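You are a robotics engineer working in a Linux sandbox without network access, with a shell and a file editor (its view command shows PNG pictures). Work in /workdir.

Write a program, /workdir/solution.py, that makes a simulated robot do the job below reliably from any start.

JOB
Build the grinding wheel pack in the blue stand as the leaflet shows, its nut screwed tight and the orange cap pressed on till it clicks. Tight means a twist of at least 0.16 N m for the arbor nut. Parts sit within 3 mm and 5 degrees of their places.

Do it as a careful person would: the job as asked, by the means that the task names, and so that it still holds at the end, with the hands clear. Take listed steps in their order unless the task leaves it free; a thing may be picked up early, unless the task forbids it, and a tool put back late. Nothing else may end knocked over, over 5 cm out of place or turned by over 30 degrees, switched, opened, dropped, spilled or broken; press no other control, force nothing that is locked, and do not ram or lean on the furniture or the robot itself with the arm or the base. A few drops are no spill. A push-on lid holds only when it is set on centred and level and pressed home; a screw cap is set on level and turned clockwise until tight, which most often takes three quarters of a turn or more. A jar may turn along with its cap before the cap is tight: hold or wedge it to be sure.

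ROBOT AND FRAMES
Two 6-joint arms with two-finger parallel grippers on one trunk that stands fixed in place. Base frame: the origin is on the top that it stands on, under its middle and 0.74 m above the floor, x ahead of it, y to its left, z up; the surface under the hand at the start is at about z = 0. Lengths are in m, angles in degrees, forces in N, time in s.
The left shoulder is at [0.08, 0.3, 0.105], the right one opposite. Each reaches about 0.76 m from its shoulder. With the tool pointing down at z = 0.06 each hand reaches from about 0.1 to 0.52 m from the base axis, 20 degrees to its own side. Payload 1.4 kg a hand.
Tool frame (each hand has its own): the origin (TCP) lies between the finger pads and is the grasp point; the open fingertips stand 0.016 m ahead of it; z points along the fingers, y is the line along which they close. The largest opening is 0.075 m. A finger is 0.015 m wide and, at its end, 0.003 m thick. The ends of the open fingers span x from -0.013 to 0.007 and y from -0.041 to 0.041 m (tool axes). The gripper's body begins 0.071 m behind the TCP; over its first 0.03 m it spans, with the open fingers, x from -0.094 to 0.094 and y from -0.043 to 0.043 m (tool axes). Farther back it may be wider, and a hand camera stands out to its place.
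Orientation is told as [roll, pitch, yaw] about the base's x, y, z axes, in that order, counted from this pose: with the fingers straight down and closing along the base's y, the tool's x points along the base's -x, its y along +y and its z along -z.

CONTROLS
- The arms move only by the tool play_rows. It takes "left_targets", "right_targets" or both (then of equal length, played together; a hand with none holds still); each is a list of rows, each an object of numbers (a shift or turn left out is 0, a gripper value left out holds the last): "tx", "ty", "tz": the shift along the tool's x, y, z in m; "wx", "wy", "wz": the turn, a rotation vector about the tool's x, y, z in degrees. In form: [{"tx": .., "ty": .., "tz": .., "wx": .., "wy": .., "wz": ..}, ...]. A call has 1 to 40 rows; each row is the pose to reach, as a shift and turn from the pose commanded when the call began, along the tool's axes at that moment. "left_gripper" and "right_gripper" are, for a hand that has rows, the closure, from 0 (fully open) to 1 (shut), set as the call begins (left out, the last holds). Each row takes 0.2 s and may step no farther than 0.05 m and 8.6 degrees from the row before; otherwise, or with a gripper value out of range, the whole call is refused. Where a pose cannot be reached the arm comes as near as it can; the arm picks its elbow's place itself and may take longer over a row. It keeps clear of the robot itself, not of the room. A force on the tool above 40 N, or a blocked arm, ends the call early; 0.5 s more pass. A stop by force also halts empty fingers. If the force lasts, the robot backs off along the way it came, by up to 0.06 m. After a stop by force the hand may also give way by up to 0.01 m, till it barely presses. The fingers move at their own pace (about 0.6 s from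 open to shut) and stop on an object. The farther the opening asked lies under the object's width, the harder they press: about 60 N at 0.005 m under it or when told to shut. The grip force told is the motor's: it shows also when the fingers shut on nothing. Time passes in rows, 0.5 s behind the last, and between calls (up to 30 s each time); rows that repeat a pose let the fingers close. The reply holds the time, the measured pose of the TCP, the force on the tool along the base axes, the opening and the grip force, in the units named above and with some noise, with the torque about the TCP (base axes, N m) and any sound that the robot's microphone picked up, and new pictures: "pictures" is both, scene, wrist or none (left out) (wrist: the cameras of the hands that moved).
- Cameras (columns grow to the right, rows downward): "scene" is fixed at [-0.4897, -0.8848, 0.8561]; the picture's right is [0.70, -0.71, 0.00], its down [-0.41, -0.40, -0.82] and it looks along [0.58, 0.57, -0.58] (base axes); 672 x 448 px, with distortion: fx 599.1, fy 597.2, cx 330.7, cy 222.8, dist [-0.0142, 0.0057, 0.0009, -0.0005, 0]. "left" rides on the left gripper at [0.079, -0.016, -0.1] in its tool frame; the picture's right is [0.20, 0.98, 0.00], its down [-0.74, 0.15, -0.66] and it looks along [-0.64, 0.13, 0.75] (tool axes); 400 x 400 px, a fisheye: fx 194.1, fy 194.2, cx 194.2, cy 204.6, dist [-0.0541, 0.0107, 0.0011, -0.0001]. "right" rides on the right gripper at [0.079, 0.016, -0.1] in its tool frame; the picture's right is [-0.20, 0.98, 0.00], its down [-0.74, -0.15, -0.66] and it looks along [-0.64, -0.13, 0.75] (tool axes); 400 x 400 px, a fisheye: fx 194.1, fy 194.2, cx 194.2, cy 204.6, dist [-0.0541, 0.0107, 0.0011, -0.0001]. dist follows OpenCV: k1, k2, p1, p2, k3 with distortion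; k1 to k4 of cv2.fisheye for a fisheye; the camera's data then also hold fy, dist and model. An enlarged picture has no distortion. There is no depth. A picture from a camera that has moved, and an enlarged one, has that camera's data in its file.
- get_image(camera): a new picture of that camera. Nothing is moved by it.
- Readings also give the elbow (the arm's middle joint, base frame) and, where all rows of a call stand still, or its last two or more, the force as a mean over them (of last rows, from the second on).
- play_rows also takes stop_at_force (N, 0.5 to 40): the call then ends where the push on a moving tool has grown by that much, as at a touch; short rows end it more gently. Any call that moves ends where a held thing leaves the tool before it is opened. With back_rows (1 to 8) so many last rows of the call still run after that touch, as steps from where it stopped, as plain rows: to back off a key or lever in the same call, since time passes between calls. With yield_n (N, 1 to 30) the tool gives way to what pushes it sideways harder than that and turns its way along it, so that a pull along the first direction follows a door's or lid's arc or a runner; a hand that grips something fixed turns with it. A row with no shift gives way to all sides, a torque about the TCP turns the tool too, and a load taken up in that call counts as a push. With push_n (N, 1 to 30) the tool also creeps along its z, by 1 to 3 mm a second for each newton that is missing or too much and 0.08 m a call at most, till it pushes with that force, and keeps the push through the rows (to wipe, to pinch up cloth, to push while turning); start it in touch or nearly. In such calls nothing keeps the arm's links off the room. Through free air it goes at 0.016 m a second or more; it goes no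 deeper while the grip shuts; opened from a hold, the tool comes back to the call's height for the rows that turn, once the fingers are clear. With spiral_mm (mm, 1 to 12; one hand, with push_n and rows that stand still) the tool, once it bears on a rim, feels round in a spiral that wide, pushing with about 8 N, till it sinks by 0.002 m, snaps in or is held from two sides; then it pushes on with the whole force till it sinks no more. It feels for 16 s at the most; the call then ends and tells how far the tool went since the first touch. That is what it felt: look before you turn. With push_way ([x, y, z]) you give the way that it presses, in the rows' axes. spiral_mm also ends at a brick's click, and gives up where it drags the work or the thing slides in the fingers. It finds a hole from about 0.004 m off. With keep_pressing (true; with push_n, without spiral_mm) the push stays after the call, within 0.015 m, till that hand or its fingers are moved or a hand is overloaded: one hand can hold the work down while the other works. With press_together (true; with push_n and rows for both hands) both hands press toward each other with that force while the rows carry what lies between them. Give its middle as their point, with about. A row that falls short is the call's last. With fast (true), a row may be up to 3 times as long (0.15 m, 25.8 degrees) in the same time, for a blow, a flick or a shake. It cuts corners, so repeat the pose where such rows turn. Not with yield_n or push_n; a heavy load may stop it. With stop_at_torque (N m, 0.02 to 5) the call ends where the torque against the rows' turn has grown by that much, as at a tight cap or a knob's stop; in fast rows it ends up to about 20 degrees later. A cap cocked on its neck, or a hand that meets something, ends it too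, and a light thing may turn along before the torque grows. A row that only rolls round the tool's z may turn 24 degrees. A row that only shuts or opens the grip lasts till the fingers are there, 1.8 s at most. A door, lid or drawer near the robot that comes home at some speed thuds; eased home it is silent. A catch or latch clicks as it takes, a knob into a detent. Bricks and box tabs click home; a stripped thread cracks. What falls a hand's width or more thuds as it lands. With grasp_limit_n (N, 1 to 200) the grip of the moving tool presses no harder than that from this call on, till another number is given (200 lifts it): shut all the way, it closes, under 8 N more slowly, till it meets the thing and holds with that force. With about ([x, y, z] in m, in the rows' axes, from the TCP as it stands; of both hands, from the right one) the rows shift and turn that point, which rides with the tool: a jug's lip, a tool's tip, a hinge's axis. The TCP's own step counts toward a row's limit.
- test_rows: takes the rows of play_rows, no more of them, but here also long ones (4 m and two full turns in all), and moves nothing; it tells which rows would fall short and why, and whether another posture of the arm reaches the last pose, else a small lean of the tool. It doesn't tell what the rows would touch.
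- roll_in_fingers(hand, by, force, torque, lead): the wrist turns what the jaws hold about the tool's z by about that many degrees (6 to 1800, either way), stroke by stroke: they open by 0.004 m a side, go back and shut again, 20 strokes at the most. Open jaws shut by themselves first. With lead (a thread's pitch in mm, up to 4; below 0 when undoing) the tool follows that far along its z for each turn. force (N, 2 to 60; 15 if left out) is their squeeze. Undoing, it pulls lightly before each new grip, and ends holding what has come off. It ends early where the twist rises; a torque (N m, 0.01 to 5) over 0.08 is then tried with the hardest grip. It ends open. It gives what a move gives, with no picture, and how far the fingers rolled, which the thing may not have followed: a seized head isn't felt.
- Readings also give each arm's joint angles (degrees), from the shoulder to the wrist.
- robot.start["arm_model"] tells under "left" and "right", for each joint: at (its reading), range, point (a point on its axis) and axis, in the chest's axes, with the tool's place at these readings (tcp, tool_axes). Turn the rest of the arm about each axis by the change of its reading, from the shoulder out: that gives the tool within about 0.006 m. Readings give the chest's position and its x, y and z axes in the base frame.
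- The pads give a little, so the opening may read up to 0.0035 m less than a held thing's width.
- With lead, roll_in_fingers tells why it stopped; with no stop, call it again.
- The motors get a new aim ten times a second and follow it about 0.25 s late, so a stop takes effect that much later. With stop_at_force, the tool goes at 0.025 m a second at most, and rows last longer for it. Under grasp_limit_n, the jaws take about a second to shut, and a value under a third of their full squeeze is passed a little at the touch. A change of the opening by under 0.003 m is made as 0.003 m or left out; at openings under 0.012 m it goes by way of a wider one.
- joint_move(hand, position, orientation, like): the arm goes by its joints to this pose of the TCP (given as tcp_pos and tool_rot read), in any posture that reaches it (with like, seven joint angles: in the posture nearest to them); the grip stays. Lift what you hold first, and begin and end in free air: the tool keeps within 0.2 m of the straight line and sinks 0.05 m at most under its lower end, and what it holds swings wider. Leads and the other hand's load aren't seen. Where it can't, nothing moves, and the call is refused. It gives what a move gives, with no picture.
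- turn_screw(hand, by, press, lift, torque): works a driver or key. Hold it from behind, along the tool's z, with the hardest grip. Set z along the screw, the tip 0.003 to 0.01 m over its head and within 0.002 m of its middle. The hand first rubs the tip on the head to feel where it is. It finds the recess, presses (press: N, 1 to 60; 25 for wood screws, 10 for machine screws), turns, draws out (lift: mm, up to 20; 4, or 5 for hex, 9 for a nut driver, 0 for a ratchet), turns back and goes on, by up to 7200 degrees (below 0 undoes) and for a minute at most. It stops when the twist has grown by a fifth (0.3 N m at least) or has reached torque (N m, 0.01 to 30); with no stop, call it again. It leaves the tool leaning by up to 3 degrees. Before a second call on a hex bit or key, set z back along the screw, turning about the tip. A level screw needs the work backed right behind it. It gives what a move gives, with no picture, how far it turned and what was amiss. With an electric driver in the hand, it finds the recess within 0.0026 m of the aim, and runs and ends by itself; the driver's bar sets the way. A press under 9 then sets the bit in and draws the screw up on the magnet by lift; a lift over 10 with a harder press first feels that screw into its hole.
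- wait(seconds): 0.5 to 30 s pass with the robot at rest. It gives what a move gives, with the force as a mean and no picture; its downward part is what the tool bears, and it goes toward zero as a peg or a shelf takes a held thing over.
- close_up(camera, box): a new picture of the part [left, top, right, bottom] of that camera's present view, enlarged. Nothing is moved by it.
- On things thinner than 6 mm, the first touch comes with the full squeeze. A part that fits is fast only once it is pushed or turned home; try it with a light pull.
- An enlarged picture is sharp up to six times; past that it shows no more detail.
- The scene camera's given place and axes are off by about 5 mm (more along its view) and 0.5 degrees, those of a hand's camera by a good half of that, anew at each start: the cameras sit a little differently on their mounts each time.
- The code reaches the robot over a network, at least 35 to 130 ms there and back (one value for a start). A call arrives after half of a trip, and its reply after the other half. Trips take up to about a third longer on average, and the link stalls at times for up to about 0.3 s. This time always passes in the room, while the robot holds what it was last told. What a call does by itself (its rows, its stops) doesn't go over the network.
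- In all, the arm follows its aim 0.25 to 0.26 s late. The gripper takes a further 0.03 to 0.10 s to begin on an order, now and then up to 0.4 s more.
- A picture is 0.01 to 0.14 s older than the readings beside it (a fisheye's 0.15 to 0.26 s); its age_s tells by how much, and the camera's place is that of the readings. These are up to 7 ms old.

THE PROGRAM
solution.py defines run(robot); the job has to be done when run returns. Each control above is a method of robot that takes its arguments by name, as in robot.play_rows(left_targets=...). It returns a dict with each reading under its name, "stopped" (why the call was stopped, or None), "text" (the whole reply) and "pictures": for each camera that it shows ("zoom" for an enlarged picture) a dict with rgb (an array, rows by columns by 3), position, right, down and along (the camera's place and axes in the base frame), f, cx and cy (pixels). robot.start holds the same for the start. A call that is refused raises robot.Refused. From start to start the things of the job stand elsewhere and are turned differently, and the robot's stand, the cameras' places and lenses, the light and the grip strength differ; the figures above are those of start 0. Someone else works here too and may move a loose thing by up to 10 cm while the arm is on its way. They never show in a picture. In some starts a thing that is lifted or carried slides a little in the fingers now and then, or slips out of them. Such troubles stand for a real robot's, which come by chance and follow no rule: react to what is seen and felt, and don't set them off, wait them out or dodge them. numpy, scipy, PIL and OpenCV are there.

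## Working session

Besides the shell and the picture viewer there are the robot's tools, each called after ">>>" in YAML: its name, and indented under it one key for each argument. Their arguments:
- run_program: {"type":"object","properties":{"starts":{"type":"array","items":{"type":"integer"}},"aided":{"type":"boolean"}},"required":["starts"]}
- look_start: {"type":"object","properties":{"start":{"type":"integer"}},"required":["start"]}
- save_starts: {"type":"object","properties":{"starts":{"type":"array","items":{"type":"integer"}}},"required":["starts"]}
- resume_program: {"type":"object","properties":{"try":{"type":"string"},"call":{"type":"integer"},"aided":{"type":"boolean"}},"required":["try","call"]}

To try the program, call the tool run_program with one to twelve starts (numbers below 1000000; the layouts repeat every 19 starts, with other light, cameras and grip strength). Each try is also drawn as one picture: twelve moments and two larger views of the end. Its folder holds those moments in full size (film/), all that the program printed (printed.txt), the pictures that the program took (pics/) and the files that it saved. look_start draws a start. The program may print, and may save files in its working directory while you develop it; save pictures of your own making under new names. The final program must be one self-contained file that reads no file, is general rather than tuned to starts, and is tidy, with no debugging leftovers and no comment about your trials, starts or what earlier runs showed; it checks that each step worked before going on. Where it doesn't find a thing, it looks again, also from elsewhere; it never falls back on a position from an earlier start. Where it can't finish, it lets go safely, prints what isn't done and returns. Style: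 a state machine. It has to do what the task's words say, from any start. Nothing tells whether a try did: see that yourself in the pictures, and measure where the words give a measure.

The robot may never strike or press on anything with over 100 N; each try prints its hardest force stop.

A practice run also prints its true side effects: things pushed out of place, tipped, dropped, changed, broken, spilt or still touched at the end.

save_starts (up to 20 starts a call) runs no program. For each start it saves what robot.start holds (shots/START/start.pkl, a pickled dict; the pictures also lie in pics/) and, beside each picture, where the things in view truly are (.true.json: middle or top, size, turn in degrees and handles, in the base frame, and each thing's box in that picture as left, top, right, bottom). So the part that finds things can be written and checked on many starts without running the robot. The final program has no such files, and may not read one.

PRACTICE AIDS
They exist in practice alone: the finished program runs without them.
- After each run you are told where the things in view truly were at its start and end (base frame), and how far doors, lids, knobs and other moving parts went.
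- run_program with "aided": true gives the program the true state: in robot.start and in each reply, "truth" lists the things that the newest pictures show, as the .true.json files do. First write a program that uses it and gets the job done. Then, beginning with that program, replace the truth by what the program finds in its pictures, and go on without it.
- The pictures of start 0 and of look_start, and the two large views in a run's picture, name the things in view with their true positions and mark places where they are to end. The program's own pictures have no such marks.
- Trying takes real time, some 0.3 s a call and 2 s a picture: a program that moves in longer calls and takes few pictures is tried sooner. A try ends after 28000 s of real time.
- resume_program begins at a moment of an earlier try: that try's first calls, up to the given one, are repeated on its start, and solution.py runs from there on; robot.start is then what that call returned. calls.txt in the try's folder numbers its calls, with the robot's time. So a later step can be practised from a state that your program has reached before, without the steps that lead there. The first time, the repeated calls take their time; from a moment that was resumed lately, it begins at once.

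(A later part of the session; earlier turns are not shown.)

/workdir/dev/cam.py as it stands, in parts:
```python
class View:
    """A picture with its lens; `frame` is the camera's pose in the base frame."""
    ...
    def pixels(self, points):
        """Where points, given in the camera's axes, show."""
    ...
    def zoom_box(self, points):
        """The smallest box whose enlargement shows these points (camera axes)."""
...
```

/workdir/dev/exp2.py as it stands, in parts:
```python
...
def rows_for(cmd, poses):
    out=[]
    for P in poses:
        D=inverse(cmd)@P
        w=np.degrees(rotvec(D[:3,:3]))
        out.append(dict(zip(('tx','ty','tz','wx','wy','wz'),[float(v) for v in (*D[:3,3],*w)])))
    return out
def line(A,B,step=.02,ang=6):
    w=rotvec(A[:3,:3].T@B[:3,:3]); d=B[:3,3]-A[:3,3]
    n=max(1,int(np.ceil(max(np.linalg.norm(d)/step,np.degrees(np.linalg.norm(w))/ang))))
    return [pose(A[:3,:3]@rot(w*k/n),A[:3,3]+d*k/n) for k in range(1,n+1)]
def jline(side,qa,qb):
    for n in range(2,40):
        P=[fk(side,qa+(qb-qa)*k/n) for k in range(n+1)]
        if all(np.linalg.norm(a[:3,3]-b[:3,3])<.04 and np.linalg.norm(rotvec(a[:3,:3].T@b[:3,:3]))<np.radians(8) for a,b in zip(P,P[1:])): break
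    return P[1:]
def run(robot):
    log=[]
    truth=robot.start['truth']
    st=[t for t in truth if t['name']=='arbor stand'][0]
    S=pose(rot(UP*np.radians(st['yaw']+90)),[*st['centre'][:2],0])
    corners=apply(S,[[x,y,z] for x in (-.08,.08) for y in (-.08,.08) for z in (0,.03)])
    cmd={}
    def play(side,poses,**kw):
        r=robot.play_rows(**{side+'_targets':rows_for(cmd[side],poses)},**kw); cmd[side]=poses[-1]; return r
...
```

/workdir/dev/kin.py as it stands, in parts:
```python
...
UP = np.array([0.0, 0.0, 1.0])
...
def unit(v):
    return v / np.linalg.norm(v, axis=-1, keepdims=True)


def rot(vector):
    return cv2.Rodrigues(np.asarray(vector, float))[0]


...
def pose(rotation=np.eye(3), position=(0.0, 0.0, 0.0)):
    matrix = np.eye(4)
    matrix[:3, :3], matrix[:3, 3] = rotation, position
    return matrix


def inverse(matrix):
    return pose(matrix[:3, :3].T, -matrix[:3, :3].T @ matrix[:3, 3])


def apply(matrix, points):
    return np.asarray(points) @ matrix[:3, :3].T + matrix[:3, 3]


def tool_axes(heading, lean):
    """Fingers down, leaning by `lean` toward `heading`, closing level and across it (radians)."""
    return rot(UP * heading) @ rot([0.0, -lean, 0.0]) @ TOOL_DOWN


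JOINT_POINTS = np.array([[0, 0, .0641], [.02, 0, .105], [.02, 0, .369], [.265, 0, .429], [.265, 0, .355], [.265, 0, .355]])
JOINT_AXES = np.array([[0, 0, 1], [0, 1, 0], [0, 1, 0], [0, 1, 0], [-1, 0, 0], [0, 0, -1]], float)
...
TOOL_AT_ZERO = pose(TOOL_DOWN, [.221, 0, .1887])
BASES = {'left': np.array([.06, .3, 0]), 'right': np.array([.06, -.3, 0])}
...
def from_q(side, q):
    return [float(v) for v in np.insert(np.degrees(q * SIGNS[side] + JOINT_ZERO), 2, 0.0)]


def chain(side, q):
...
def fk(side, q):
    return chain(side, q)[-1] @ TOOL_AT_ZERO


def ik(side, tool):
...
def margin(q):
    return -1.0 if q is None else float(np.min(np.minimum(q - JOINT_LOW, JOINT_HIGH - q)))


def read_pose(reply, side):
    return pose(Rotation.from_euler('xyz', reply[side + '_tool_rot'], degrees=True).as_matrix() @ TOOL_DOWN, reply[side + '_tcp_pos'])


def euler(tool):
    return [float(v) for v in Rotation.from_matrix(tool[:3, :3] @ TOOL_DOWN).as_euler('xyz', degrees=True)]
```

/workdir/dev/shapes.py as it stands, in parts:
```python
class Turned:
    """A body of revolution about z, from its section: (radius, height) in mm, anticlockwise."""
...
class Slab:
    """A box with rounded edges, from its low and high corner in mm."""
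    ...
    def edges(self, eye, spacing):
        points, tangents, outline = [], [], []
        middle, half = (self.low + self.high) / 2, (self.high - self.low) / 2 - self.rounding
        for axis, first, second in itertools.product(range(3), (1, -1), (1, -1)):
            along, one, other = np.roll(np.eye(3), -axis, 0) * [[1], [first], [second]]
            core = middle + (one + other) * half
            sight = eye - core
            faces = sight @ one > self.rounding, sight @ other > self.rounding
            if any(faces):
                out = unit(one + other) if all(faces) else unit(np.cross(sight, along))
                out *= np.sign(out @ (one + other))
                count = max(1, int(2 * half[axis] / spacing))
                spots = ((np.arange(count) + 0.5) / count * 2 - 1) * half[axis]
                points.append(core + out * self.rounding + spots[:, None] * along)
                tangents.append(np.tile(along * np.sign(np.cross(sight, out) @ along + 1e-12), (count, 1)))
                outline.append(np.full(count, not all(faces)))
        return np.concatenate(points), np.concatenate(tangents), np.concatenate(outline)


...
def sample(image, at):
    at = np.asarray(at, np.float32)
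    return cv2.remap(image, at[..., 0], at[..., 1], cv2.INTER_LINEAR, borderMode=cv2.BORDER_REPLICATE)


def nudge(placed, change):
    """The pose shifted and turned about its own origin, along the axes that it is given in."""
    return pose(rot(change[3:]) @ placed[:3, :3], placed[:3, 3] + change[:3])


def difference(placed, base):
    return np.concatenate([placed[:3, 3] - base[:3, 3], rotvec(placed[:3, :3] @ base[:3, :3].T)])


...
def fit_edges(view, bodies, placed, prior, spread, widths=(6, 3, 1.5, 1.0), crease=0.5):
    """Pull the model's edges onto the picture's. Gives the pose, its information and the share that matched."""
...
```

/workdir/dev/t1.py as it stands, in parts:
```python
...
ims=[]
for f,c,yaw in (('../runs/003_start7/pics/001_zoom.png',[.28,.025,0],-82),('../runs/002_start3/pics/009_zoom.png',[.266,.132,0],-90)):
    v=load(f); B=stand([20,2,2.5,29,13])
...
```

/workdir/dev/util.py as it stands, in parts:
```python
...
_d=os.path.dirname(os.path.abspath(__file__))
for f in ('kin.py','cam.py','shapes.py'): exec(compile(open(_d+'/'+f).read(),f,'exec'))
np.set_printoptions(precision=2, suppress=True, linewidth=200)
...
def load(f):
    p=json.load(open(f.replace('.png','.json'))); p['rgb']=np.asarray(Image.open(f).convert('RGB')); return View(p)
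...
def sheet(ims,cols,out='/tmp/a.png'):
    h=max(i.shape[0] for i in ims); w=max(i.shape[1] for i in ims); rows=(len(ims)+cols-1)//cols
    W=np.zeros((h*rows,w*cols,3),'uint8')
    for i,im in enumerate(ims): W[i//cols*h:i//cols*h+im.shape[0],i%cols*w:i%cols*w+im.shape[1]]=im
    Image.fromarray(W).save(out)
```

View /tmp/a.png

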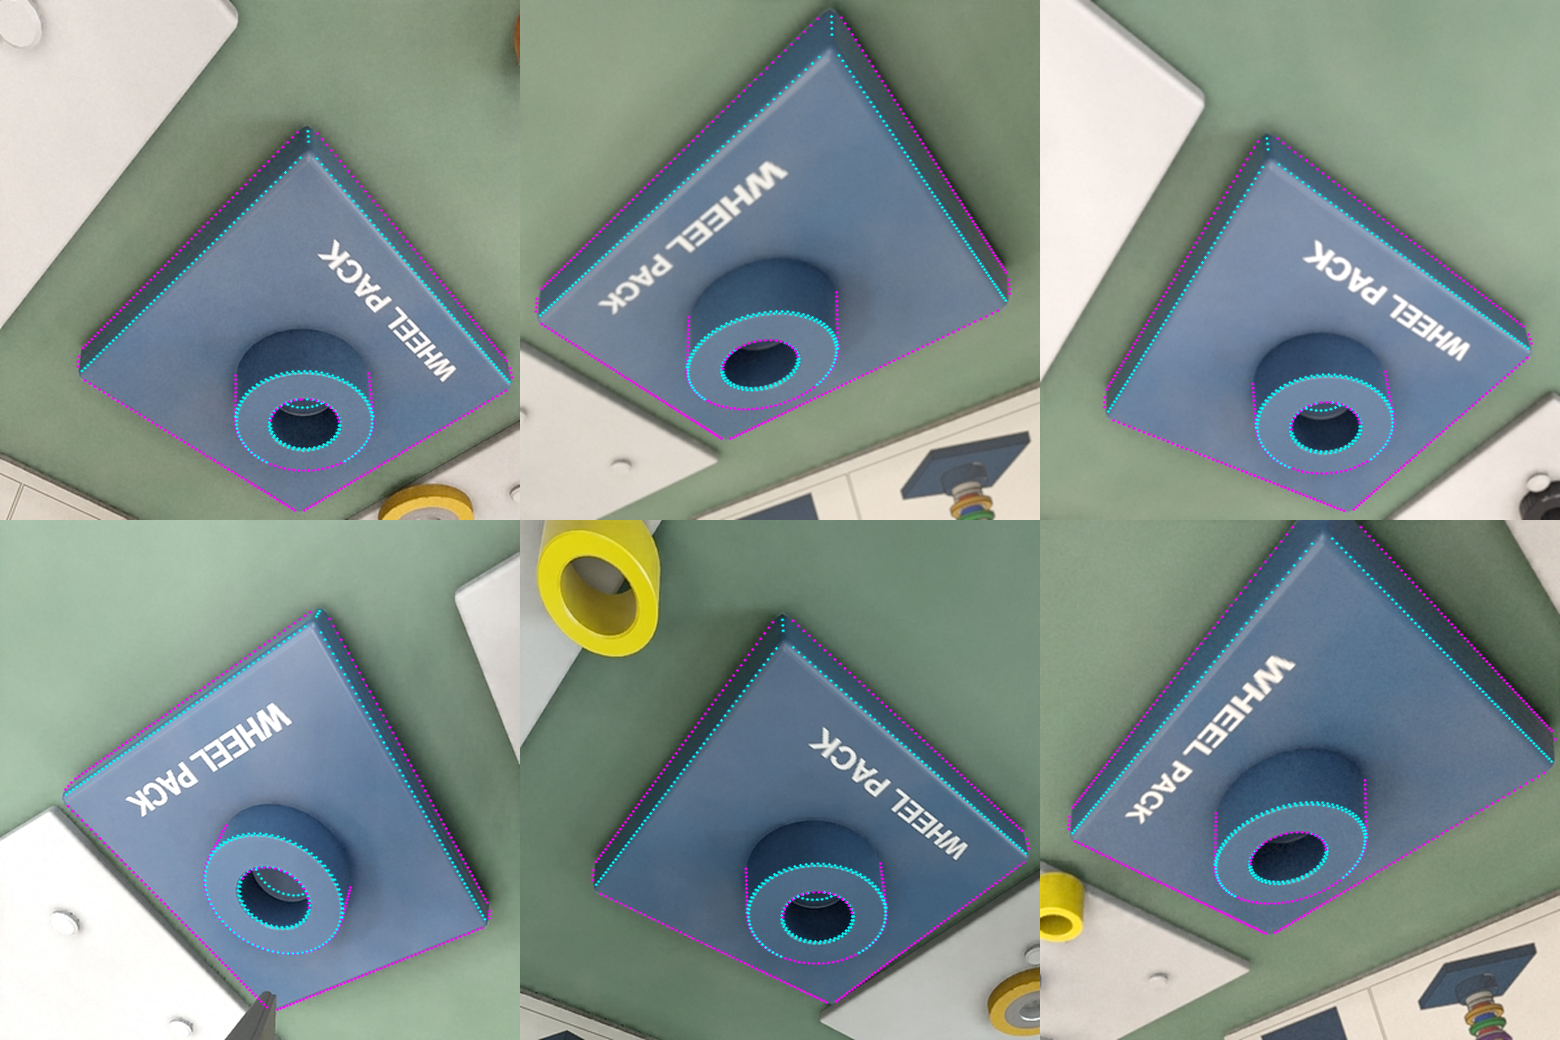

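```bash
cd /workdir/dev && python3 - <<'EOF'
s=open('shapes.py').read()
s=s.replace("            if any(faces):\n","            if any(faces) and not (all(faces) and self.rounding):\n")
open('shapes.py','w').write(s)
EOF
cat > t3.py <<'EOF'
from util import *
B=[Slab([-70,-70,3.5],[70,70,20],3,(0,-1,1)),Turned([(0,20),(30,20),(30,44.8),(15.1,44.8),(15.1,24),(0,24)])]
out={}
for st in (1,12,15):
    log=pickle.load(open(f'../runs/005_start{st}/log.pkl','rb'))
    t=[t for t in log[0]['truth'] if t['name']=='arbor stand'][0]
    S=pose(rot(UP*np.radians(t['yaw']+90)),[*t['centre'][:2],0])
    L=[]
    for e in log:
        v=View(e['pic']); P=inverse(v.told)@S
        Q,I,s=fit_edges(v,B,P,P,np.diag([.02]*3+[.08]*3)**2,widths=(25,20,12,6,3,1.5,1))
        L.append(dict(side=e['side'],Q=Q,I=I,s=s,told=v.told,cmd=e['cmd'],reply={k:x for k,x in e['reply'].items() if k!='pictures'}))
    out[st]=(S,L)
pickle.dump(out,open('cal.pkl','wb'))
EOF
python3 t3.py; cat > t4.py <<'EOF'
from util import *
from scipy.optimize import least_squares
out=pickle.load(open('cal.pkl','rb'))
def tw(x): return pose(rot(x[3:]),x[:3])
M=np.array([0.0,1.47,.98,.47,.40,.9]); COM=np.array([[0,0,.08],[.02,0,.237],[.14,0,.42],[.265,0,.38],[.265,0,.34],[.26,0,.27]])
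def grav(side,q):
    F=chain(side,q); c=np.array([apply(f,p) for f,p in zip(F,COM)])
    return np.array([sum(np.cross(c[j]-apply(F[i],JOINT_POINTS[i]),[0,0,-9.81*M[j]]) for j in range(i,6))@(F[i][:3,:3]@JOINT_AXES[i]) for i in range(6)])
U=np.array([1e3]*3+[57.3]*3)
for st,(S,L) in out.items():
  for side in ('right','left'):
    E=[e for e in L if e['side']==side and e['s']>.7]
    ms=[inverse(read_pose(e['reply'],side))@e['told'] for e in E]
    dm=np.array([difference(m,ms[0]) for m in ms]); mount=nudge(ms[0],dm.mean(0))
    print('=====',st,side,len(E),'told mount sd',dm.std(0)*U)
    qs=[ik(side,e['told']@inverse(mount)) for e in E]
    gs=[grav(side,q) for q in qs]
    lag=[np.clip((q-ik(side,e['cmd']))/np.radians([.55,1.15,1.25,1,.8,.7]),-1,1) for q,e in zip(qs,E)]
    for name,use in (('mount',[1,0,0,0]),('+offs',[1,1,0,0]),('+flex',[1,1,1,0]),('+play',[1,1,1,1])):
        sig=np.concatenate([[.01]*3+[.1]*3,[.02*use[1]+1e-9]*6,np.array([1e-9,.005,.005,.02,.02,.02])*use[2]+1e-9,[.005*use[3]+1e-9]*6,[.0003,.0003,.005]])
        def res(z,raw=False):
            x=z*sig; r=[]
            S2=nudge(S,np.array([x[24],x[25],0,0,0,x[26]]))
            for e,q,g,l in zip(E,qs,gs,lag):
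                C=fk(side,q+x[6:12]+x[12:18]*g+x[18:24]*l)@tw(x[:6])@mount
                if raw: r.append(difference(S2@inverse(e['Q'])@inverse(mount),C@inverse(mount)))
                else: r.append(difference(e['Q'],inverse(C)@S2)/([.0005]*3+[.003]*3))
            return np.array(r) if raw else np.concatenate(r+[z])
        z=least_squares(res,np.zeros(27),loss='soft_l1').x; x=z*sig
        print(name,'tcp resid',res(z,True).std(0)*U,'stand resid',res(z)[:-27].reshape(-1,6).std(0)*([.5]*3+[.17]*3))
        print('     tool',x[:6]*U,'offs',np.degrees(x[6:12]),'flex',np.degrees(x[12:18]),'play',np.degrees(x[18:24]))
EOF
python3 t4.py
```

```text
===== 1 right 36 told mount sd [0.17 0.2  0.19 0.03 0.03 0.03]
mount tcp resid [2.23 1.52 2.99 0.73 0.99 0.26] stand resid [4.94 3.32 1.5  0.48 0.39 1.11]
     tool [ 2.16 -4.11  4.91  0.63  2.69 -2.23] offs [-0. -0. -0. -0.  0.  0.] flex [-0.  0.  0.  0.  0.  0.] play [-0.  0. -0.  0. -0. -0.]
+offs tcp resid [0.97 0.84 1.38 0.2  0.13 0.24] stand resid [1.42 1.22 0.64 0.21 0.25 0.16]
     tool [ 0.24 -1.51 -2.32  0.5  -0.13 -2.92] offs [-1.22  0.12  0.42  2.47 -0.05 -0.12] flex [-0.  0.  0.  0.  0.  0.] play [ 0.  0. -0.  0.  0. -0.]
+flex tcp resid [0.98 0.89 1.23 0.2  0.15 0.24] stand resid [1.4  1.09 0.65 0.22 0.25 0.16]
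     tool [ 0.6  -1.2  -0.99  0.49 -0.1  -2.98] offs [-1.28  0.13 -1.68  2.82 -0.07 -0.12] flex [-0.    0.02  0.27 -0.08 -0.05  0.07] play [ 0. -0.  0.  0. -0. -0.]
+play tcp resid [0.8  0.69 1.26 0.17 0.13 0.21] stand resid [1.03 1.11 0.5  0.19 0.23 0.15]
     tool [ 0.05 -1.67 -1.08  0.45 -0.32 -3.1 ] offs [-1.31  0.18 -1.25  3.03 -0.1  -0.13] flex [-0.    0.01  0.2  -0.11  0.45 -0.02] play [ 0.21 -0.02 -0.02  0.07  0.15  0.13]
===== 1 left 35 told mount sd [0.23 0.26 0.21 0.04 0.03 0.03]
mount tcp resid [1.71 2.7  2.58 1.16 0.55 0.35] stand resid [1.75 3.95 1.74 1.13 0.46 0.55]
     tool [-6.82 -6.05 -0.08 -2.   -0.42  2.8 ] offs [-0.  0.  0. -0. -0.  0.] flex [-0.  0. -0.  0.  0.  0.] play [ 0.  0. -0.  0.  0.  0.]
+offs tcp resid [1.1  1.91 1.57 0.22 0.42 0.26] stand resid [1.45 0.84 1.79 0.37 0.3  0.25]
     tool [-8.27 -0.04  1.11 -0.23  0.39  1.88] offs [-1.17 -0.56  0.8  -1.14 -2.44  0.07] flex [-0.  0.  0.  0.  0. -0.] play [-0.  0.  0. -0. -0.  0.]
+flex tcp resid [1.01 1.86 1.53 0.19 0.41 0.24] stand resid [1.43 0.81 1.73 0.34 0.28 0.26]
     tool [-8.67  0.09  1.31 -0.25  0.28  1.84] offs [-1.16 -0.99  0.24 -0.88 -2.43  0.07] flex [-0.    0.05  0.11  0.01  0.58  0.11] play [ 0. -0. -0. -0. -0. -0.]
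+play tcp resid [0.85 1.79 1.58 0.2  0.4  0.19] stand resid [0.83 0.83 1.71 0.34 0.23 0.25]
     tool [-8.48  0.05  1.07 -0.23  0.35  1.89] offs [-1.12 -1.01  0.44 -1.07 -2.44  0.07] flex [0.   0.05 0.09 0.   0.16 0.17] play [0.25 0.13 0.05 0.03 0.17 0.19]
===== 12 right 36 told mount sd [0.19 0.24 0.22 0.05 0.03 0.04]
mount tcp resid [1.98 2.09 2.15 0.36 0.57 0.3 ] stand resid [2.62 2.1  2.12 0.42 0.32 0.54]
     tool [ 1.45  3.46  3.08 -0.16  1.34  5.35] offs [ 0.  0. -0. -0. -0.  0.] flex [-0.  0. -0.  0.  0.  0.] play [ 0.  0.  0. -0.  0.  0.]
+offs tcp resid [1.21 1.87 1.47 0.22 0.46 0.27] stand resid [1.32 1.24 1.85 0.35 0.34 0.3 ]
     tool [-0.83  5.7   1.7  -0.    0.32  4.59] offs [-1.08 -0.31  0.38  1.06 -0.36  0.2 ] flex [-0.  0. -0.  0. -0. -0.] play [-0. -0. -0.  0. -0.  0.]
+flex tcp resid [1.21 1.87 1.51 0.22 0.45 0.27] stand resid [1.31 1.23 1.83 0.34 0.34 0.3 ]
     tool [-0.54  5.89  2.19 -0.02  0.38  4.57] offs [-1.1  -0.35 -0.75  1.2  -0.35  0.19] flex [ 0.    0.01  0.16 -0.06 -0.14 -0.04] play [ 0. -0. -0. -0. -0. -0.]
+play tcp resid [1.22 1.87 1.5  0.21 0.46 0.27] stand resid [1.33 1.23 1.84 0.33 0.34 0.31]
     tool [-0.45  5.81  2.09 -0.05  0.41  4.59] offs [-1.09 -0.35 -0.54  1.13 -0.33  0.2 ] flex [-0.    0.01  0.13 -0.05 -0.18 -0.02] play [0.02 0.02 0.   0.04 0.   0.04]
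===== 12 left 36 told mount sd [0.28 0.25 0.2  0.04 0.04 0.04]
mount tcp resid [1.36 1.73 2.44 0.77 0.32 0.27] stand resid [2.54 3.45 1.39 0.59 0.27 0.57]
     tool [ 5.42  1.8  -2.19  0.06  0.59 -2.05] offs [ 0. -0. -0. -0. -0. -0.] flex [-0. -0.  0. -0. -0.  0.] play [-0. -0.  0.  0. -0. -0.]
+offs tcp resid [0.85 1.01 1.63 0.26 0.24 0.2 ] stand resid [1.17 1.29 0.88 0.34 0.24 0.15]
     tool [ 5.33 -2.56 -6.78 -0.76 -0.18 -1.25] offs [ 1.05 -0.01  0.66  0.22  1.42 -0.07] flex [-0.  0. -0. -0.  0. -0.] play [ 0. -0. -0.  0.  0. -0.]
+flex tcp resid [0.82 0.92 1.59 0.2  0.24 0.19] stand resid [1.12 1.23 0.91 0.31 0.22 0.15]
     tool [ 5.14 -2.36 -5.93 -0.69 -0.21 -1.25] offs [ 1.01 -0.35 -0.24  0.34  1.38 -0.07] flex [-0.    0.05  0.14  0.11  0.33 -0.15] play [-0. -0. -0. -0. -0. -0.]
+play tcp resid [0.83 0.79 1.59 0.19 0.23 0.17] stand resid [0.89 1.16 0.86 0.3  0.18 0.15]
     tool [ 5.04 -2.56 -5.96 -0.73 -0.19 -1.24] offs [ 1.08 -0.39 -0.32  0.37  1.4  -0.08] flex [-0.    0.06  0.15  0.04  0.12 -0.23] play [0.14 0.14 0.09 0.09 0.11 0.13]
===== 15 right 36 told mount sd [0.21 0.18 0.16 0.04 0.03 0.03]
mount tcp resid [1.64 1.84 2.08 0.5  0.51 0.21] stand resid [1.88 2.25 1.9  0.64 0.28 0.25]
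     tool [-0.2   4.99  1.07  1.14  0.65  2.72] offs [ 0. -0. -0.  0.  0.  0.] flex [ 0. -0.  0. -0. -0. -0.] play [ 0.  0.  0. -0. -0.  0.]
+offs tcp resid [0.75 1.54 1.6  0.15 0.32 0.2 ] stand resid [0.97 0.72 1.62 0.22 0.25 0.23]
     tool [-2.41  1.87  1.67 -0.28  0.33  2.98] offs [ 0.28 -0.67  0.46  0.5   1.82  0.12] flex [ 0. -0. -0. -0. -0.  0.] play [ 0. -0.  0.  0. -0. -0.]
+flex tcp resid [0.73 1.5  1.64 0.14 0.31 0.2 ] stand resid [0.98 0.73 1.56 0.19 0.25 0.23]
     tool [-2.58  1.92  2.1  -0.21  0.31  2.98] offs [ 0.23 -0.91 -0.5   0.72  1.75  0.13] flex [-0.    0.03  0.15 -0.08  0.26  0.01] play [-0.  0. -0. -0.  0.  0.]
+play tcp resid [0.59 1.37 1.55 0.11 0.33 0.13] stand resid [0.58 0.48 1.49 0.2  0.21 0.24]
     tool [-2.79  1.9   1.78 -0.18  0.16  3.01] offs [ 0.25 -0.85 -0.06  0.74  1.78  0.13] flex [ 0.    0.03  0.08 -0.02  0.23  0.01] play [0.19 0.08 0.04 0.06 0.15 0.1 ]
===== 15 left 33 told mount sd [0.24 0.16 0.21 0.04 0.04 0.04]
mount tcp resid [1.15 2.62 2.68 1.44 0.81 0.3 ] stand resid [3.41 4.36 2.02 1.01 0.47 1.18]
     tool [-0.08  0.98 -6.98 -1.56 -2.18  4.56] offs [-0. -0.  0.  0.  0. -0.] flex [-0.  0. -0. -0. -0.  0.] play [ 0.  0.  0.  0. -0. -0.]
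+offs tcp resid [0.75 1.03 1.38 0.24 0.32 0.19] stand resid [0.95 1.18 1.39 0.31 0.21 0.22]
     tool [-1.89  4.76  0.97 -0.16  0.15  3.94] offs [-2.03 -0.54  0.11 -2.03 -1.68  0.18] flex [ 0.  0.  0. -0. -0.  0.] play [-0. -0. -0. -0.  0. -0.]
+flex tcp resid [0.68 0.95 1.41 0.16 0.3  0.18] stand resid [0.99 0.95 1.27 0.23 0.2  0.23]
     tool [-2.47  5.01  0.87 -0.13  0.17  3.89] offs [-2.13 -0.93 -1.06 -1.88 -1.73  0.18] flex [-0.    0.06  0.22 -0.14  0.19  0.05] play [ 0. -0.  0.  0.  0. -0.]
+play tcp resid [0.59 0.84 1.35 0.16 0.29 0.14] stand resid [0.82 0.89 1.22 0.22 0.17 0.22]
     tool [-2.67  5.2   1.02 -0.07  0.13  3.94] offs [-2.21 -1.01 -0.99 -1.73 -1.75  0.18] flex [ 0.    0.06  0.21 -0.24  0.17  0.15] play [0.16 0.06 0.1  0.15 0.09 0.04]
```

```bash
cd /workdir/dev && cat > t5.py <<'EOF'
from util import *
out=pickle.load(open('cal.pkl','rb'))
def jac(side,q):
    F=chain(side,q); tcp=(F[-1]@TOOL_AT_ZERO)[:3,3]
    return np.array([[*np.cross(f[:3,:3]@a,tcp-apply(f,p)),*(f[:3,:3]@a)] for f,p,a in zip(F,JOINT_POINTS,JOINT_AXES)]).T
for st,(S,L) in out.items():
  for side in ('right','left'):
    E=[e for e in L if e['side']==side]
    dq=[];tau=[];tau2=[];mv=[];prev=None
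    for e in E:
        r=e['reply']; q=ik(side,read_pose(r,side)); qc=ik(side,e['cmd']); dq.append(q-qc); J=jac(side,q)
        mv.append(q-prev if prev is not None else 0*q); prev=q
        w=np.array(r[side+'_mean force']+r[side+'_wrist_torque'])
        tau.append(J.T@w); tau2.append(np.concatenate([J[:3,:3].T@w[:3],J[3:,3:].T@w[3:]]))
    dq,tau,tau2,mv=map(np.array,(dq,tau,tau2,mv))
    print(st,side)
    for t in (tau,tau2): print('  K',(t*dq).sum(0)/(dq*dq).sum(0),'corr',np.array([np.corrcoef(t[:,i],dq[:,i])[0,1] for i in range(6)]))
    for s in (1,-1): print('  lag',s,np.degrees([dq[s*mv[:,i]>.03,i].mean() for i in range(6)]),np.degrees([dq[s*mv[:,i]>.03,i].std() for i in range(6)]))
EOF
python3 t5.py
cat > t6.py <<'EOF'
from util import *
def elevation(f,c,rr,z0,z1,k=12):
    v=load(f); c=np.array(c,float); d=c-v.told[:3,3]; d[2]=0; d=unit(d); s=np.cross(d,UP)
    X,Z=np.meshgrid(np.arange(-rr*k,rr*k)/k/1000,np.arange(z1*k,z0*k,-1)/k/1000)
    at=v.pixels(apply(inverse(v.told),c+X[...,None]*s+Z[...,None]*UP))
    im=(255*(sample(v.rgb,at)/255)**.7).astype('uint8')
    for z in range(z0,z1):
        cv2.line(im,(0,(z1-z)*k),(30 if z%5==0 else 10,(z1-z)*k),(255,0,0))
        if z%5==0: cv2.putText(im,str(z),(32,(z1-z)*k+4),0,.4,(255,0,0))
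    print(f,'elev',np.degrees(np.arcsin(-unit(c+UP*(z0+z1)/2000-v.told[:3,3])[2])))
    return im
p='../runs/003_start7/pics/'
sheet([elevation(p+'013_zoom.png',[.363,-.295,0],25,115,175),elevation(p+'014_zoom.png',[.363,-.295,0],40,15,75)],2)
EOF
python3 t6.py
```

```text
1 right
  K [ 41.74 -32.92  83.45 -28.79  -7.51   9.89] corr [ 0.86 -0.63  0.97 -0.54 -0.58  0.87]
  K [ 47.76 -35.41  86.44   4.32   4.61   3.37] corr [ 0.87 -0.64  0.98  0.97  0.96  0.79]
  lag 1 [-0.57 -0.95 -0.95 -1.09 -1.04 -0.8 ] [0.23 0.23 0.16 0.15 0.23 0.17]
  lag -1 [0.32 0.61 1.36 1.15 0.84 0.66] [0.17 0.29 0.22 0.24 0.18 0.15]
1 left
  K [ 28.44 -34.49  83.8  -29.03  -5.36   5.65] corr [ 0.75 -0.78  0.98 -0.74 -0.45  0.71]
  K [ 33.14 -40.29  88.71   4.73   4.83   3.82] corr [ 0.77 -0.78  0.98  0.97  0.95  0.81]
  lag 1 [-0.47 -0.77 -0.97 -1.41 -0.9  -0.86] [0.19 0.17 0.14 0.17 0.15 0.15]
  lag -1 [0.43 0.68 1.23 1.43 0.88 0.83] [0.24 0.31 0.17 0.16 0.29 0.22]
../runs/003_start7/pics/013_zoom.png elev 14.360481646223228
../runs/003_start7/pics/014_zoom.png elev 20.31272054535812Traceback (most recent call last):
  File "/workdir/dev/t5.py", line 13, in <module>
    w=np.array(r[side+'_mean force']+r[side+'_wrist_torque'])
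               ~^^^^^^^^^^^^^^^^^^^^
KeyError: 'right_mean force'
```

View /tmp/a.png

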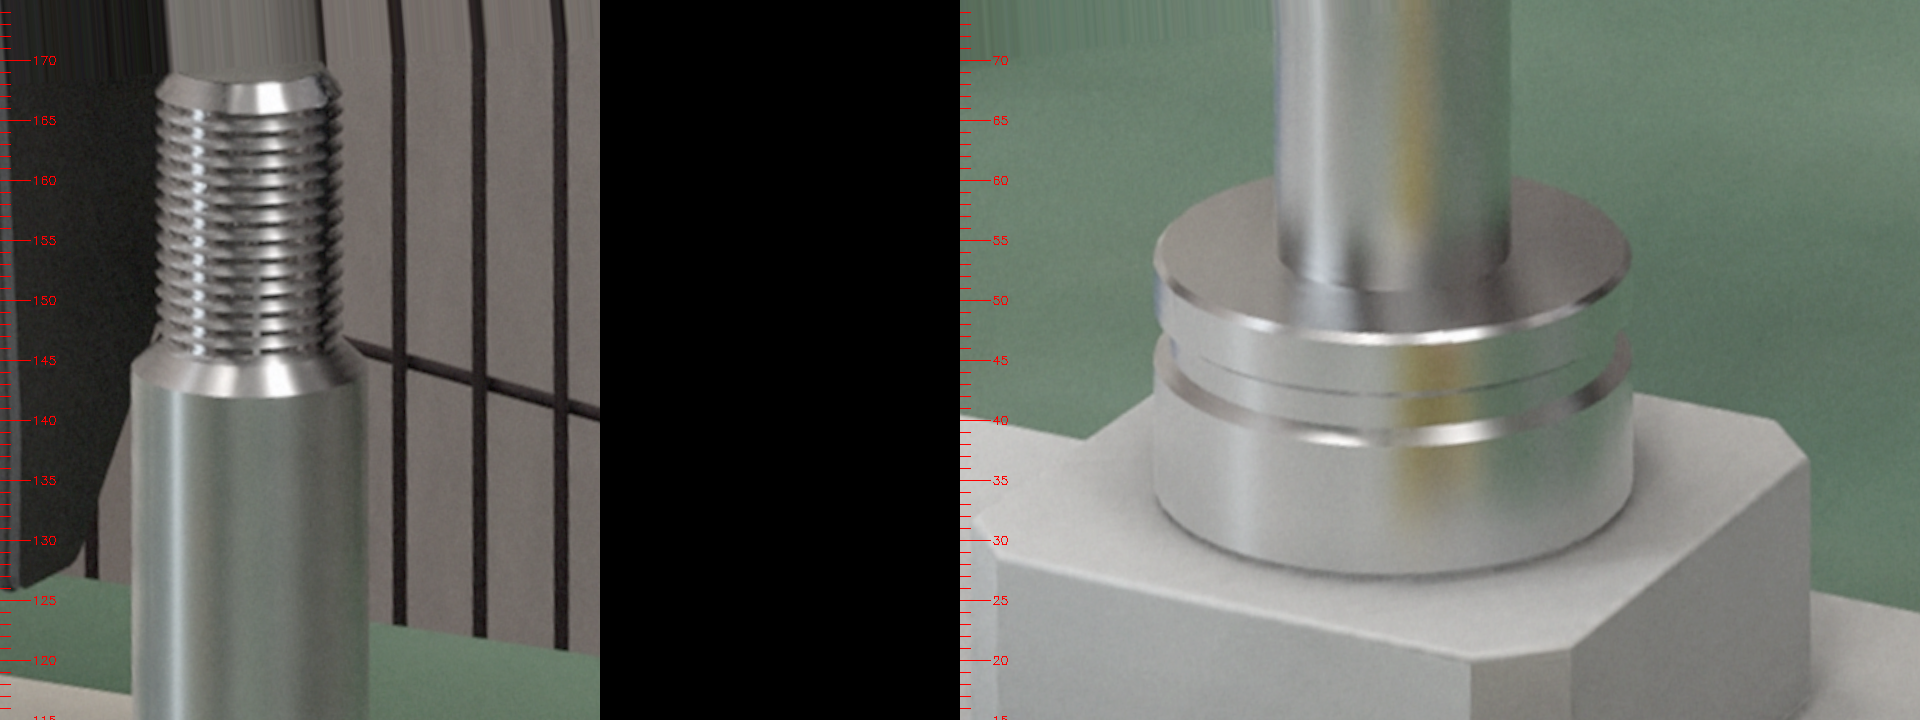

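```bash
cd /workdir/dev && python3 - <<'EOF'
s=open('exp2.py').read()
head=s[:s.index('def run(robot)')]
open('exphead.py','w').write(head)
EOF
cat > exp3.py <<'EOF'
def run(robot):
    log=[]
    cmd={}
    def play(side,poses,**kw):
        r=robot.play_rows(**{side+'_targets':rows_for(cmd[side],poses)},**kw); cmd[side]=poses[-1]; return r
    for side,s in (('left',1),('right',-1)):
        cmd[side]=read_pose(robot.start,side)
        play(side,line(cmd[side],pose(tool_axes(0,np.radians(20)),cmd[side][:3,3]+[0.0,0,.11])))
        cmd[side]=pose(tool_axes(0,np.radians(25)),[.27,s*.3,.24])
        r=robot.joint_move(hand=side,position=list(cmd[side][:3,3]),orientation=euler(cmd[side]),like=from_q(side,ik(side,cmd[side])))
    side='right'
    sv=View(robot.start['pictures']['scene'])
    p=np.array([.2,-.52,.08]); d=unit(p-sv.told[:3,3]); s=unit(np.cross(d,UP)); z=np.cross(d,s)
    for name,R in (('back',np.array([-d,-s,z]).T),('side',np.array([-s,d,z]).T)):
        T=pose(R,p); q=ik(side,T); print(name,np.linalg.det(R),np.degrees(q),margin(q))
        for g in (0,.6):
            P=jline(side,ik(side,cmd[side]),q)
            r=play(side,P+[P[-1]]*5,right_gripper=g)
            for c,h in (([-.03,0,-.09],.12),([0,0,0],.035)):
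                pts=apply(inverse(sv.told),apply(T,c))+h*np.array([[1,1,0],[-1,-1,0]])
                zz=robot.close_up(camera='scene',box=sv.zoom_box(pts))
                log.append(dict(name=name,reply=r,pic=zz['pictures']['zoom']))
    for side in ('right','left'):
        T=pose(tool_axes(0,0),[.25,.3 if side=='left' else -.55,.12])
        for g in (0,.6,1):
            P=jline(side,ik(side,cmd[side]),ik(side,T))
            r=play(side,P+[P[-1]]*5,**{side+'_gripper':g})
            h=70 if g==0 else 38
            zz=robot.close_up(camera=side,box=[194-h,195-h,194+h,195+h])
            log.append(dict(name=side,reply=r,pic=zz['pictures']['zoom'])); print(r[side+'_finger_gap'],r[side+'_gripper_force'])
    pickle.dump(log,open('log.pkl','wb'))
EOF
cat kin.py cam.py exphead.py exp3.py > ../solution.py
```

```text
(no output)
```

>>> run_program:
  starts: [7]
  aided: true

```text
start 7: the program ran to its end; ended at 33 s after 28 calls; force stops 0; side effects: none; picture: runs/006_start7/film.png
truly, at the start (base frame, m): arbor stand middle [0.28, 0.025, 0.023], turned -82.0 degrees; grinding arbor middle [0.363, -0.295, 0.087], turned -90.0 degrees; gold flat wheel middle [0.152, 0.2, 0.005], turned 3.0 degrees; blue spacer middle [0.407, -0.172, 0.016], turned 88.0 degrees; green bevel wheel middle [0.336, 0.351, 0.014], turned -83.0 degrees; red spacer middle [0.282, -0.403, 0.005], turned -23.0 degrees; purple cup wheel middle [0.524, 0.406, 0.009], turned -15.0 degrees; yellow spacer middle [0.305, -0.347, 0.017], turned -39.0 degrees; brass washer middle [0.445, 0.332, 0.004], turned -46.0 degrees; arbor nut middle [0.152, 0.399, 0.006], turned 112.0 degrees; thread cap middle [0.07, -0.154, 0.008], turned 145.0 degrees; wheel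 board middle [0.304, 0.262, 0.007], turned -83.0 degrees; spacer board middle [0.32, -0.21, 0.015], turned -90.0 degrees; duster middle [0.286, 0.542, 0.023], its own corners [[0.331, 0.58, 0.001], [0.387, 0.484, 0.002], [0.283, 0.556, 0.058], [0.262, 0.645, 0.001]], 23% lying open; leaflet middle [0.582, 0.05, 0.133], turned -90.0 degrees
truly, at the end (base frame, m): arbor stand middle [0.28, 0.025, 0.023], turned -82.0 degrees; grinding arbor middle [0.363, -0.295, 0.087], turned -90.0 degrees; gold flat wheel middle [0.152, 0.2, 0.005], turned 3.0 degrees; blue spacer middle [0.407, -0.172, 0.016], turned 88.0 degrees; green bevel wheel middle [0.336, 0.351, 0.014], turned -83.0 degrees; red spacer middle [0.282, -0.403, 0.005], turned -23.0 degrees; purple cup wheel middle [0.524, 0.406, 0.009], turned -15.0 degrees; yellow spacer middle [0.305, -0.347, 0.017], turned -39.0 degrees; brass washer middle [0.445, 0.332, 0.004], turned -46.0 degrees; arbor nut middle [0.152, 0.399, 0.006], turned 112.0 degrees; thread cap middle [0.07, -0.154, 0.008], turned 145.0 degrees; wheel board middle [0.304, 0.262, 0.007], turned -83.0 degrees; duster middle [0.286, 0.542, 0.023], its own corners [[0.331, 0.58, 0.001], [0.387, 0.484, 0.002], [0.283, 0.556, 0.058], [0.262, 0.645, 0.001]], 23% lying open; spacer board middle [0.32, -0.21, 0.015], turned -90.0 degrees; leaflet middle [0.582, 0.05, 0.133], turned -90.0 degrees
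back 0.9999999999999994 [-37.69  14.61  16.59 -16.46  19.63 -51.94] 0.25232899061533465
side 0.9999999999999996 [-47.97  16.25   9.94 -15.27  21.92  27.35] 0.23156221023842838
0.0746 0.0
0.0301 0.0
0.0 43.1
0.075 0.2
0.0302 0.1
0.0 40.1
```

```bash
cd /workdir/dev && cat > t7.py <<'EOF'
from util import *
log=pickle.load(open('../runs/006_start7/log.pkl','rb'))
def plane(e,ax,a0,a1,z0,z1,k,off=0,grid=10):
    v=View(e['pic']); T=read_pose(e['reply'],'right')
    A,Z=np.meshgrid(np.arange(a0*k,a1*k)/k/1000,np.arange(z0*k,z1*k)/k/1000)
    P=np.zeros(A.shape+(3,)); P[...,ax]=A; P[...,2]=Z; P[...,1-ax]=off
    im=(255*(sample(v.rgb,v.pixels(apply(inverse(v.told)@T,P)))/255)**.5).astype('uint8')
    for z in range(z0,z1,grid):
        cv2.putText(im,str(z),(2,int((z-z0)*k)+4),0,.35,(255,0,0))
        for a in range(a0,a1,grid): cv2.circle(im,(int((a-a0)*k),int((z-z0)*k)),1,(255,255,0),-1)
    for a in range(a0,a1,2*grid): cv2.putText(im,str(a),(int((a-a0)*k)-10,12),0,.35,(255,0,0))
    return im
sheet([plane(log[4],0,-130,110,-210,30,3),plane(log[0],1,-110,110,-210,30,3)],2)
sheet([cv2.resize((255*(e['pic']['rgb']/255)**.5).astype('uint8'),None,fx=1.2,fy=1.2) for e in log[8:]],3,'/tmp/b.png')
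EOF
python3 t7.py
```

```text
(no output)
```

View /tmp/a.png

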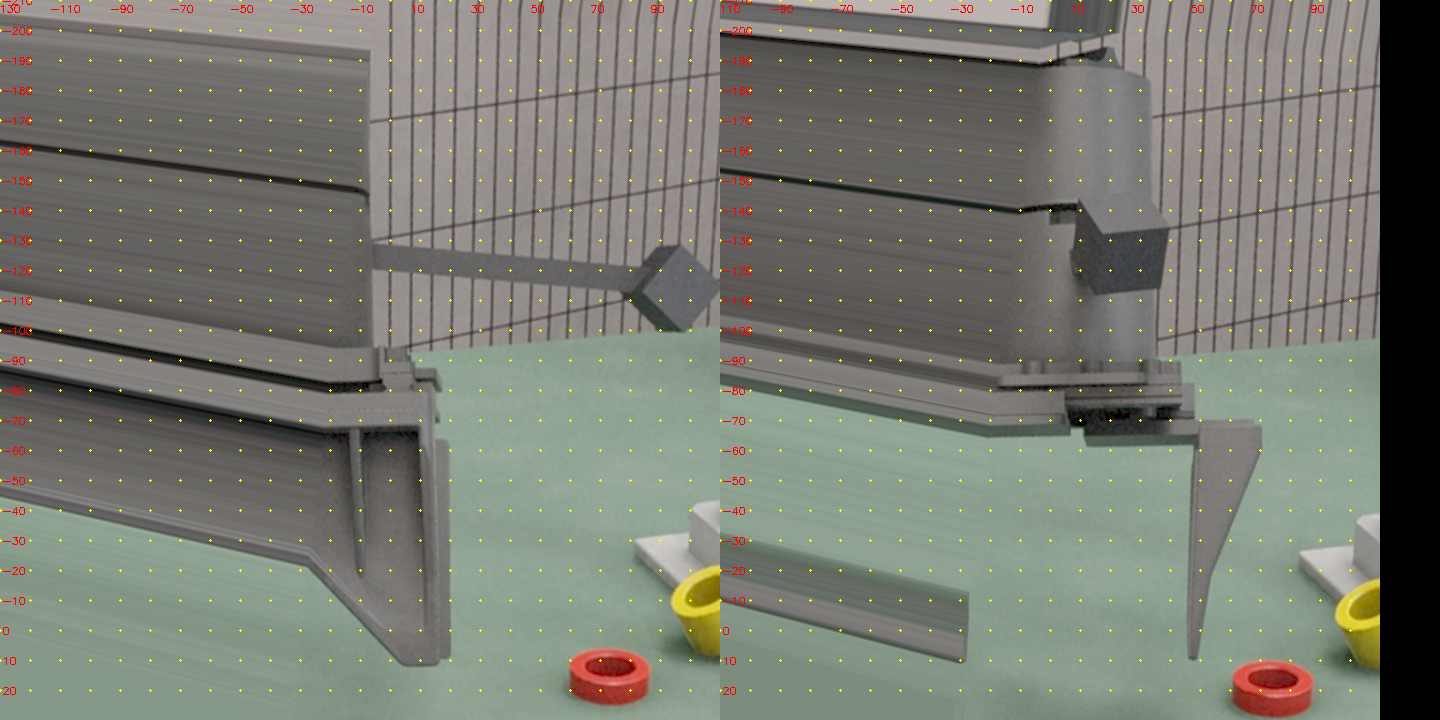

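View /tmp/b.png

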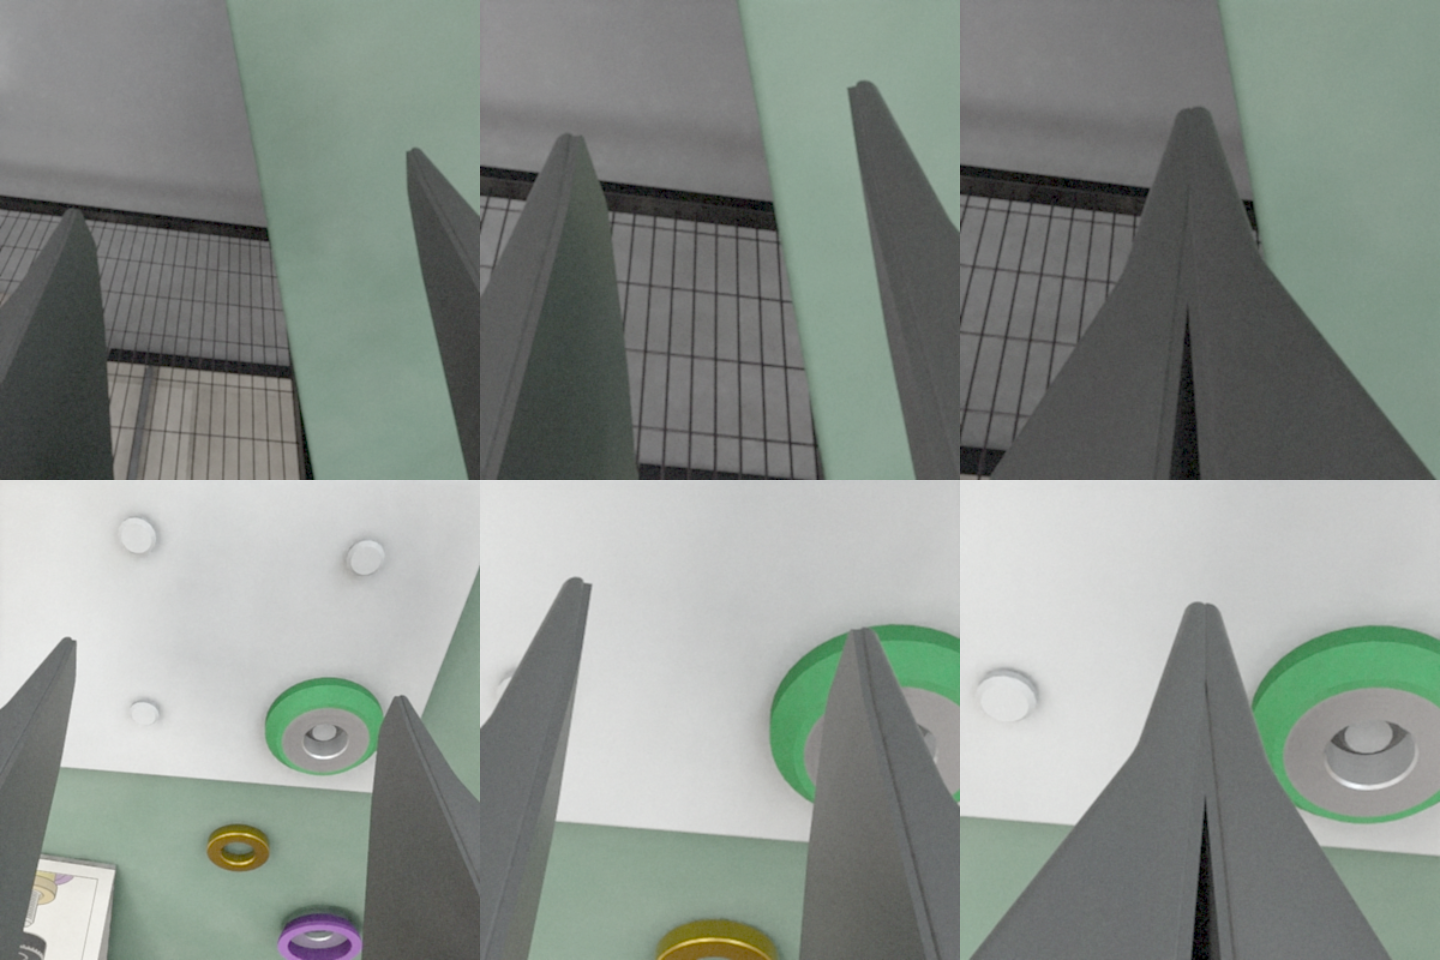

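```bash
cd /workdir/dev && cat > exp4.py <<'EOF'
def run(robot):
    log=[]
    cmd={}
    truth=robot.start['truth']
    for side in ('left','right'):
        zz=robot.close_up(camera=side,box=[124,125,264,265])
        log.append(dict(name='fingers',side=side,reply={k:v for k,v in robot.start.items() if k!='pictures'},pic=zz['pictures']['zoom']))
    def play(side,poses,**kw):
        r=robot.play_rows(**{side+'_targets':rows_for(cmd[side],poses)},**kw); cmd[side]=poses[-1]; return r
    park={}
    for side,s in (('left',1),('right',-1)):
        cmd[side]=read_pose(robot.start,side)
        play(side,line(cmd[side],pose(tool_axes(0,np.radians(20)),cmd[side][:3,3]+[0.0,0,.11])))
        cmd[side]=park[side]=pose(tool_axes(0,np.radians(35)),[.27,s*.3,.24])
        r=robot.joint_move(hand=side,position=list(cmd[side][:3,3]),orientation=euler(cmd[side]),like=from_q(side,ik(side,cmd[side])))
    side='left'
    q0=ik(side,pose(tool_axes(0,np.radians(35)),[.3,.3,.2])); dq=np.radians([15,-8,15,-15,15,15])
    play(side,jline(side,ik(side,cmd[side]),q0))
    for n in (5,):
      for hold in (0,1,2,4,8):
        for a,b in ((q0,q0+dq),(q0+dq,q0)):
            t=r['time_s']
            r=play(side,[fk(side,a+(b-a)*min(1,k/n)) for k in range(1,n+hold+1)])
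            print(n,hold,'%.1f'%(r['time_s']-t),np.degrees(ik(side,read_pose(r,side))-b))
    play(side,jline(side,ik(side,cmd[side]),ik(side,park[side])))
    for t in truth:
        if 'size' not in t or t['size'][0]>.1: continue
        c=np.array(t['centre'])
        side='right' if 'spacer' in t['name'] or 'cap' in t['name'] or 'grinding' in t['name'] else 'left'
        v0=View(robot.start['pictures'][side]); mount=inverse(read_pose(robot.start,side))@v0.told
        d=c-BASES[side]; h=np.arctan2(d[1],d[0]); out=np.array([np.cos(h),np.sin(h),0])
        arb=[np.array(x['centre']) for x in truth if 'grinding' in x['name']][0]
        if 'grinding' in t['name']: Ts=[pose(tool_axes(h,np.radians(30)),[*(c-.0*out)[:2],.22]),pose(tool_axes(h,np.radians(35)),[*(c-.03*out)[:2],.2])]
        elif np.hypot(*d[:2])<.22 or np.hypot(*d[:2])>.45 or c[0]>.42 or np.linalg.norm((c-arb)[:2])<.14: continue
        else: Ts=[pose(tool_axes(h,np.radians(30)),c+[0,0,.2]),pose(tool_axes(h,np.radians(30)),c+[0,0,.05]),pose(tool_axes(h,np.radians(38)),c+[0,0,.035])]
        for T in Ts:
            P=jline(side,ik(side,cmd[side]),ik(side,T))
            r=play(side,P+[P[-1]]*3)
            hs=np.array(t['size'])/2+.013
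            pts=c+hs*np.array(list(itertools.product((-.85,.85),(-.85,.85),(-1,1))))
            zz=robot.close_up(camera=side,box=v0.zoom_box(apply(inverse(read_pose(r,side)@mount),pts)))
            log.append(dict(name=t['name'],t=t,side=side,reply=r,pic=zz['pictures']['zoom']))
        play(side,jline(side,ik(side,cmd[side]),ik(side,Ts[0]))+jline(side,ik(side,Ts[0]),ik(side,park[side])))
    pickle.dump(log,open('log.pkl','wb'))
EOF
cat kin.py cam.py exphead.py exp4.py > ../solution.py
```

```text
(no output)
```

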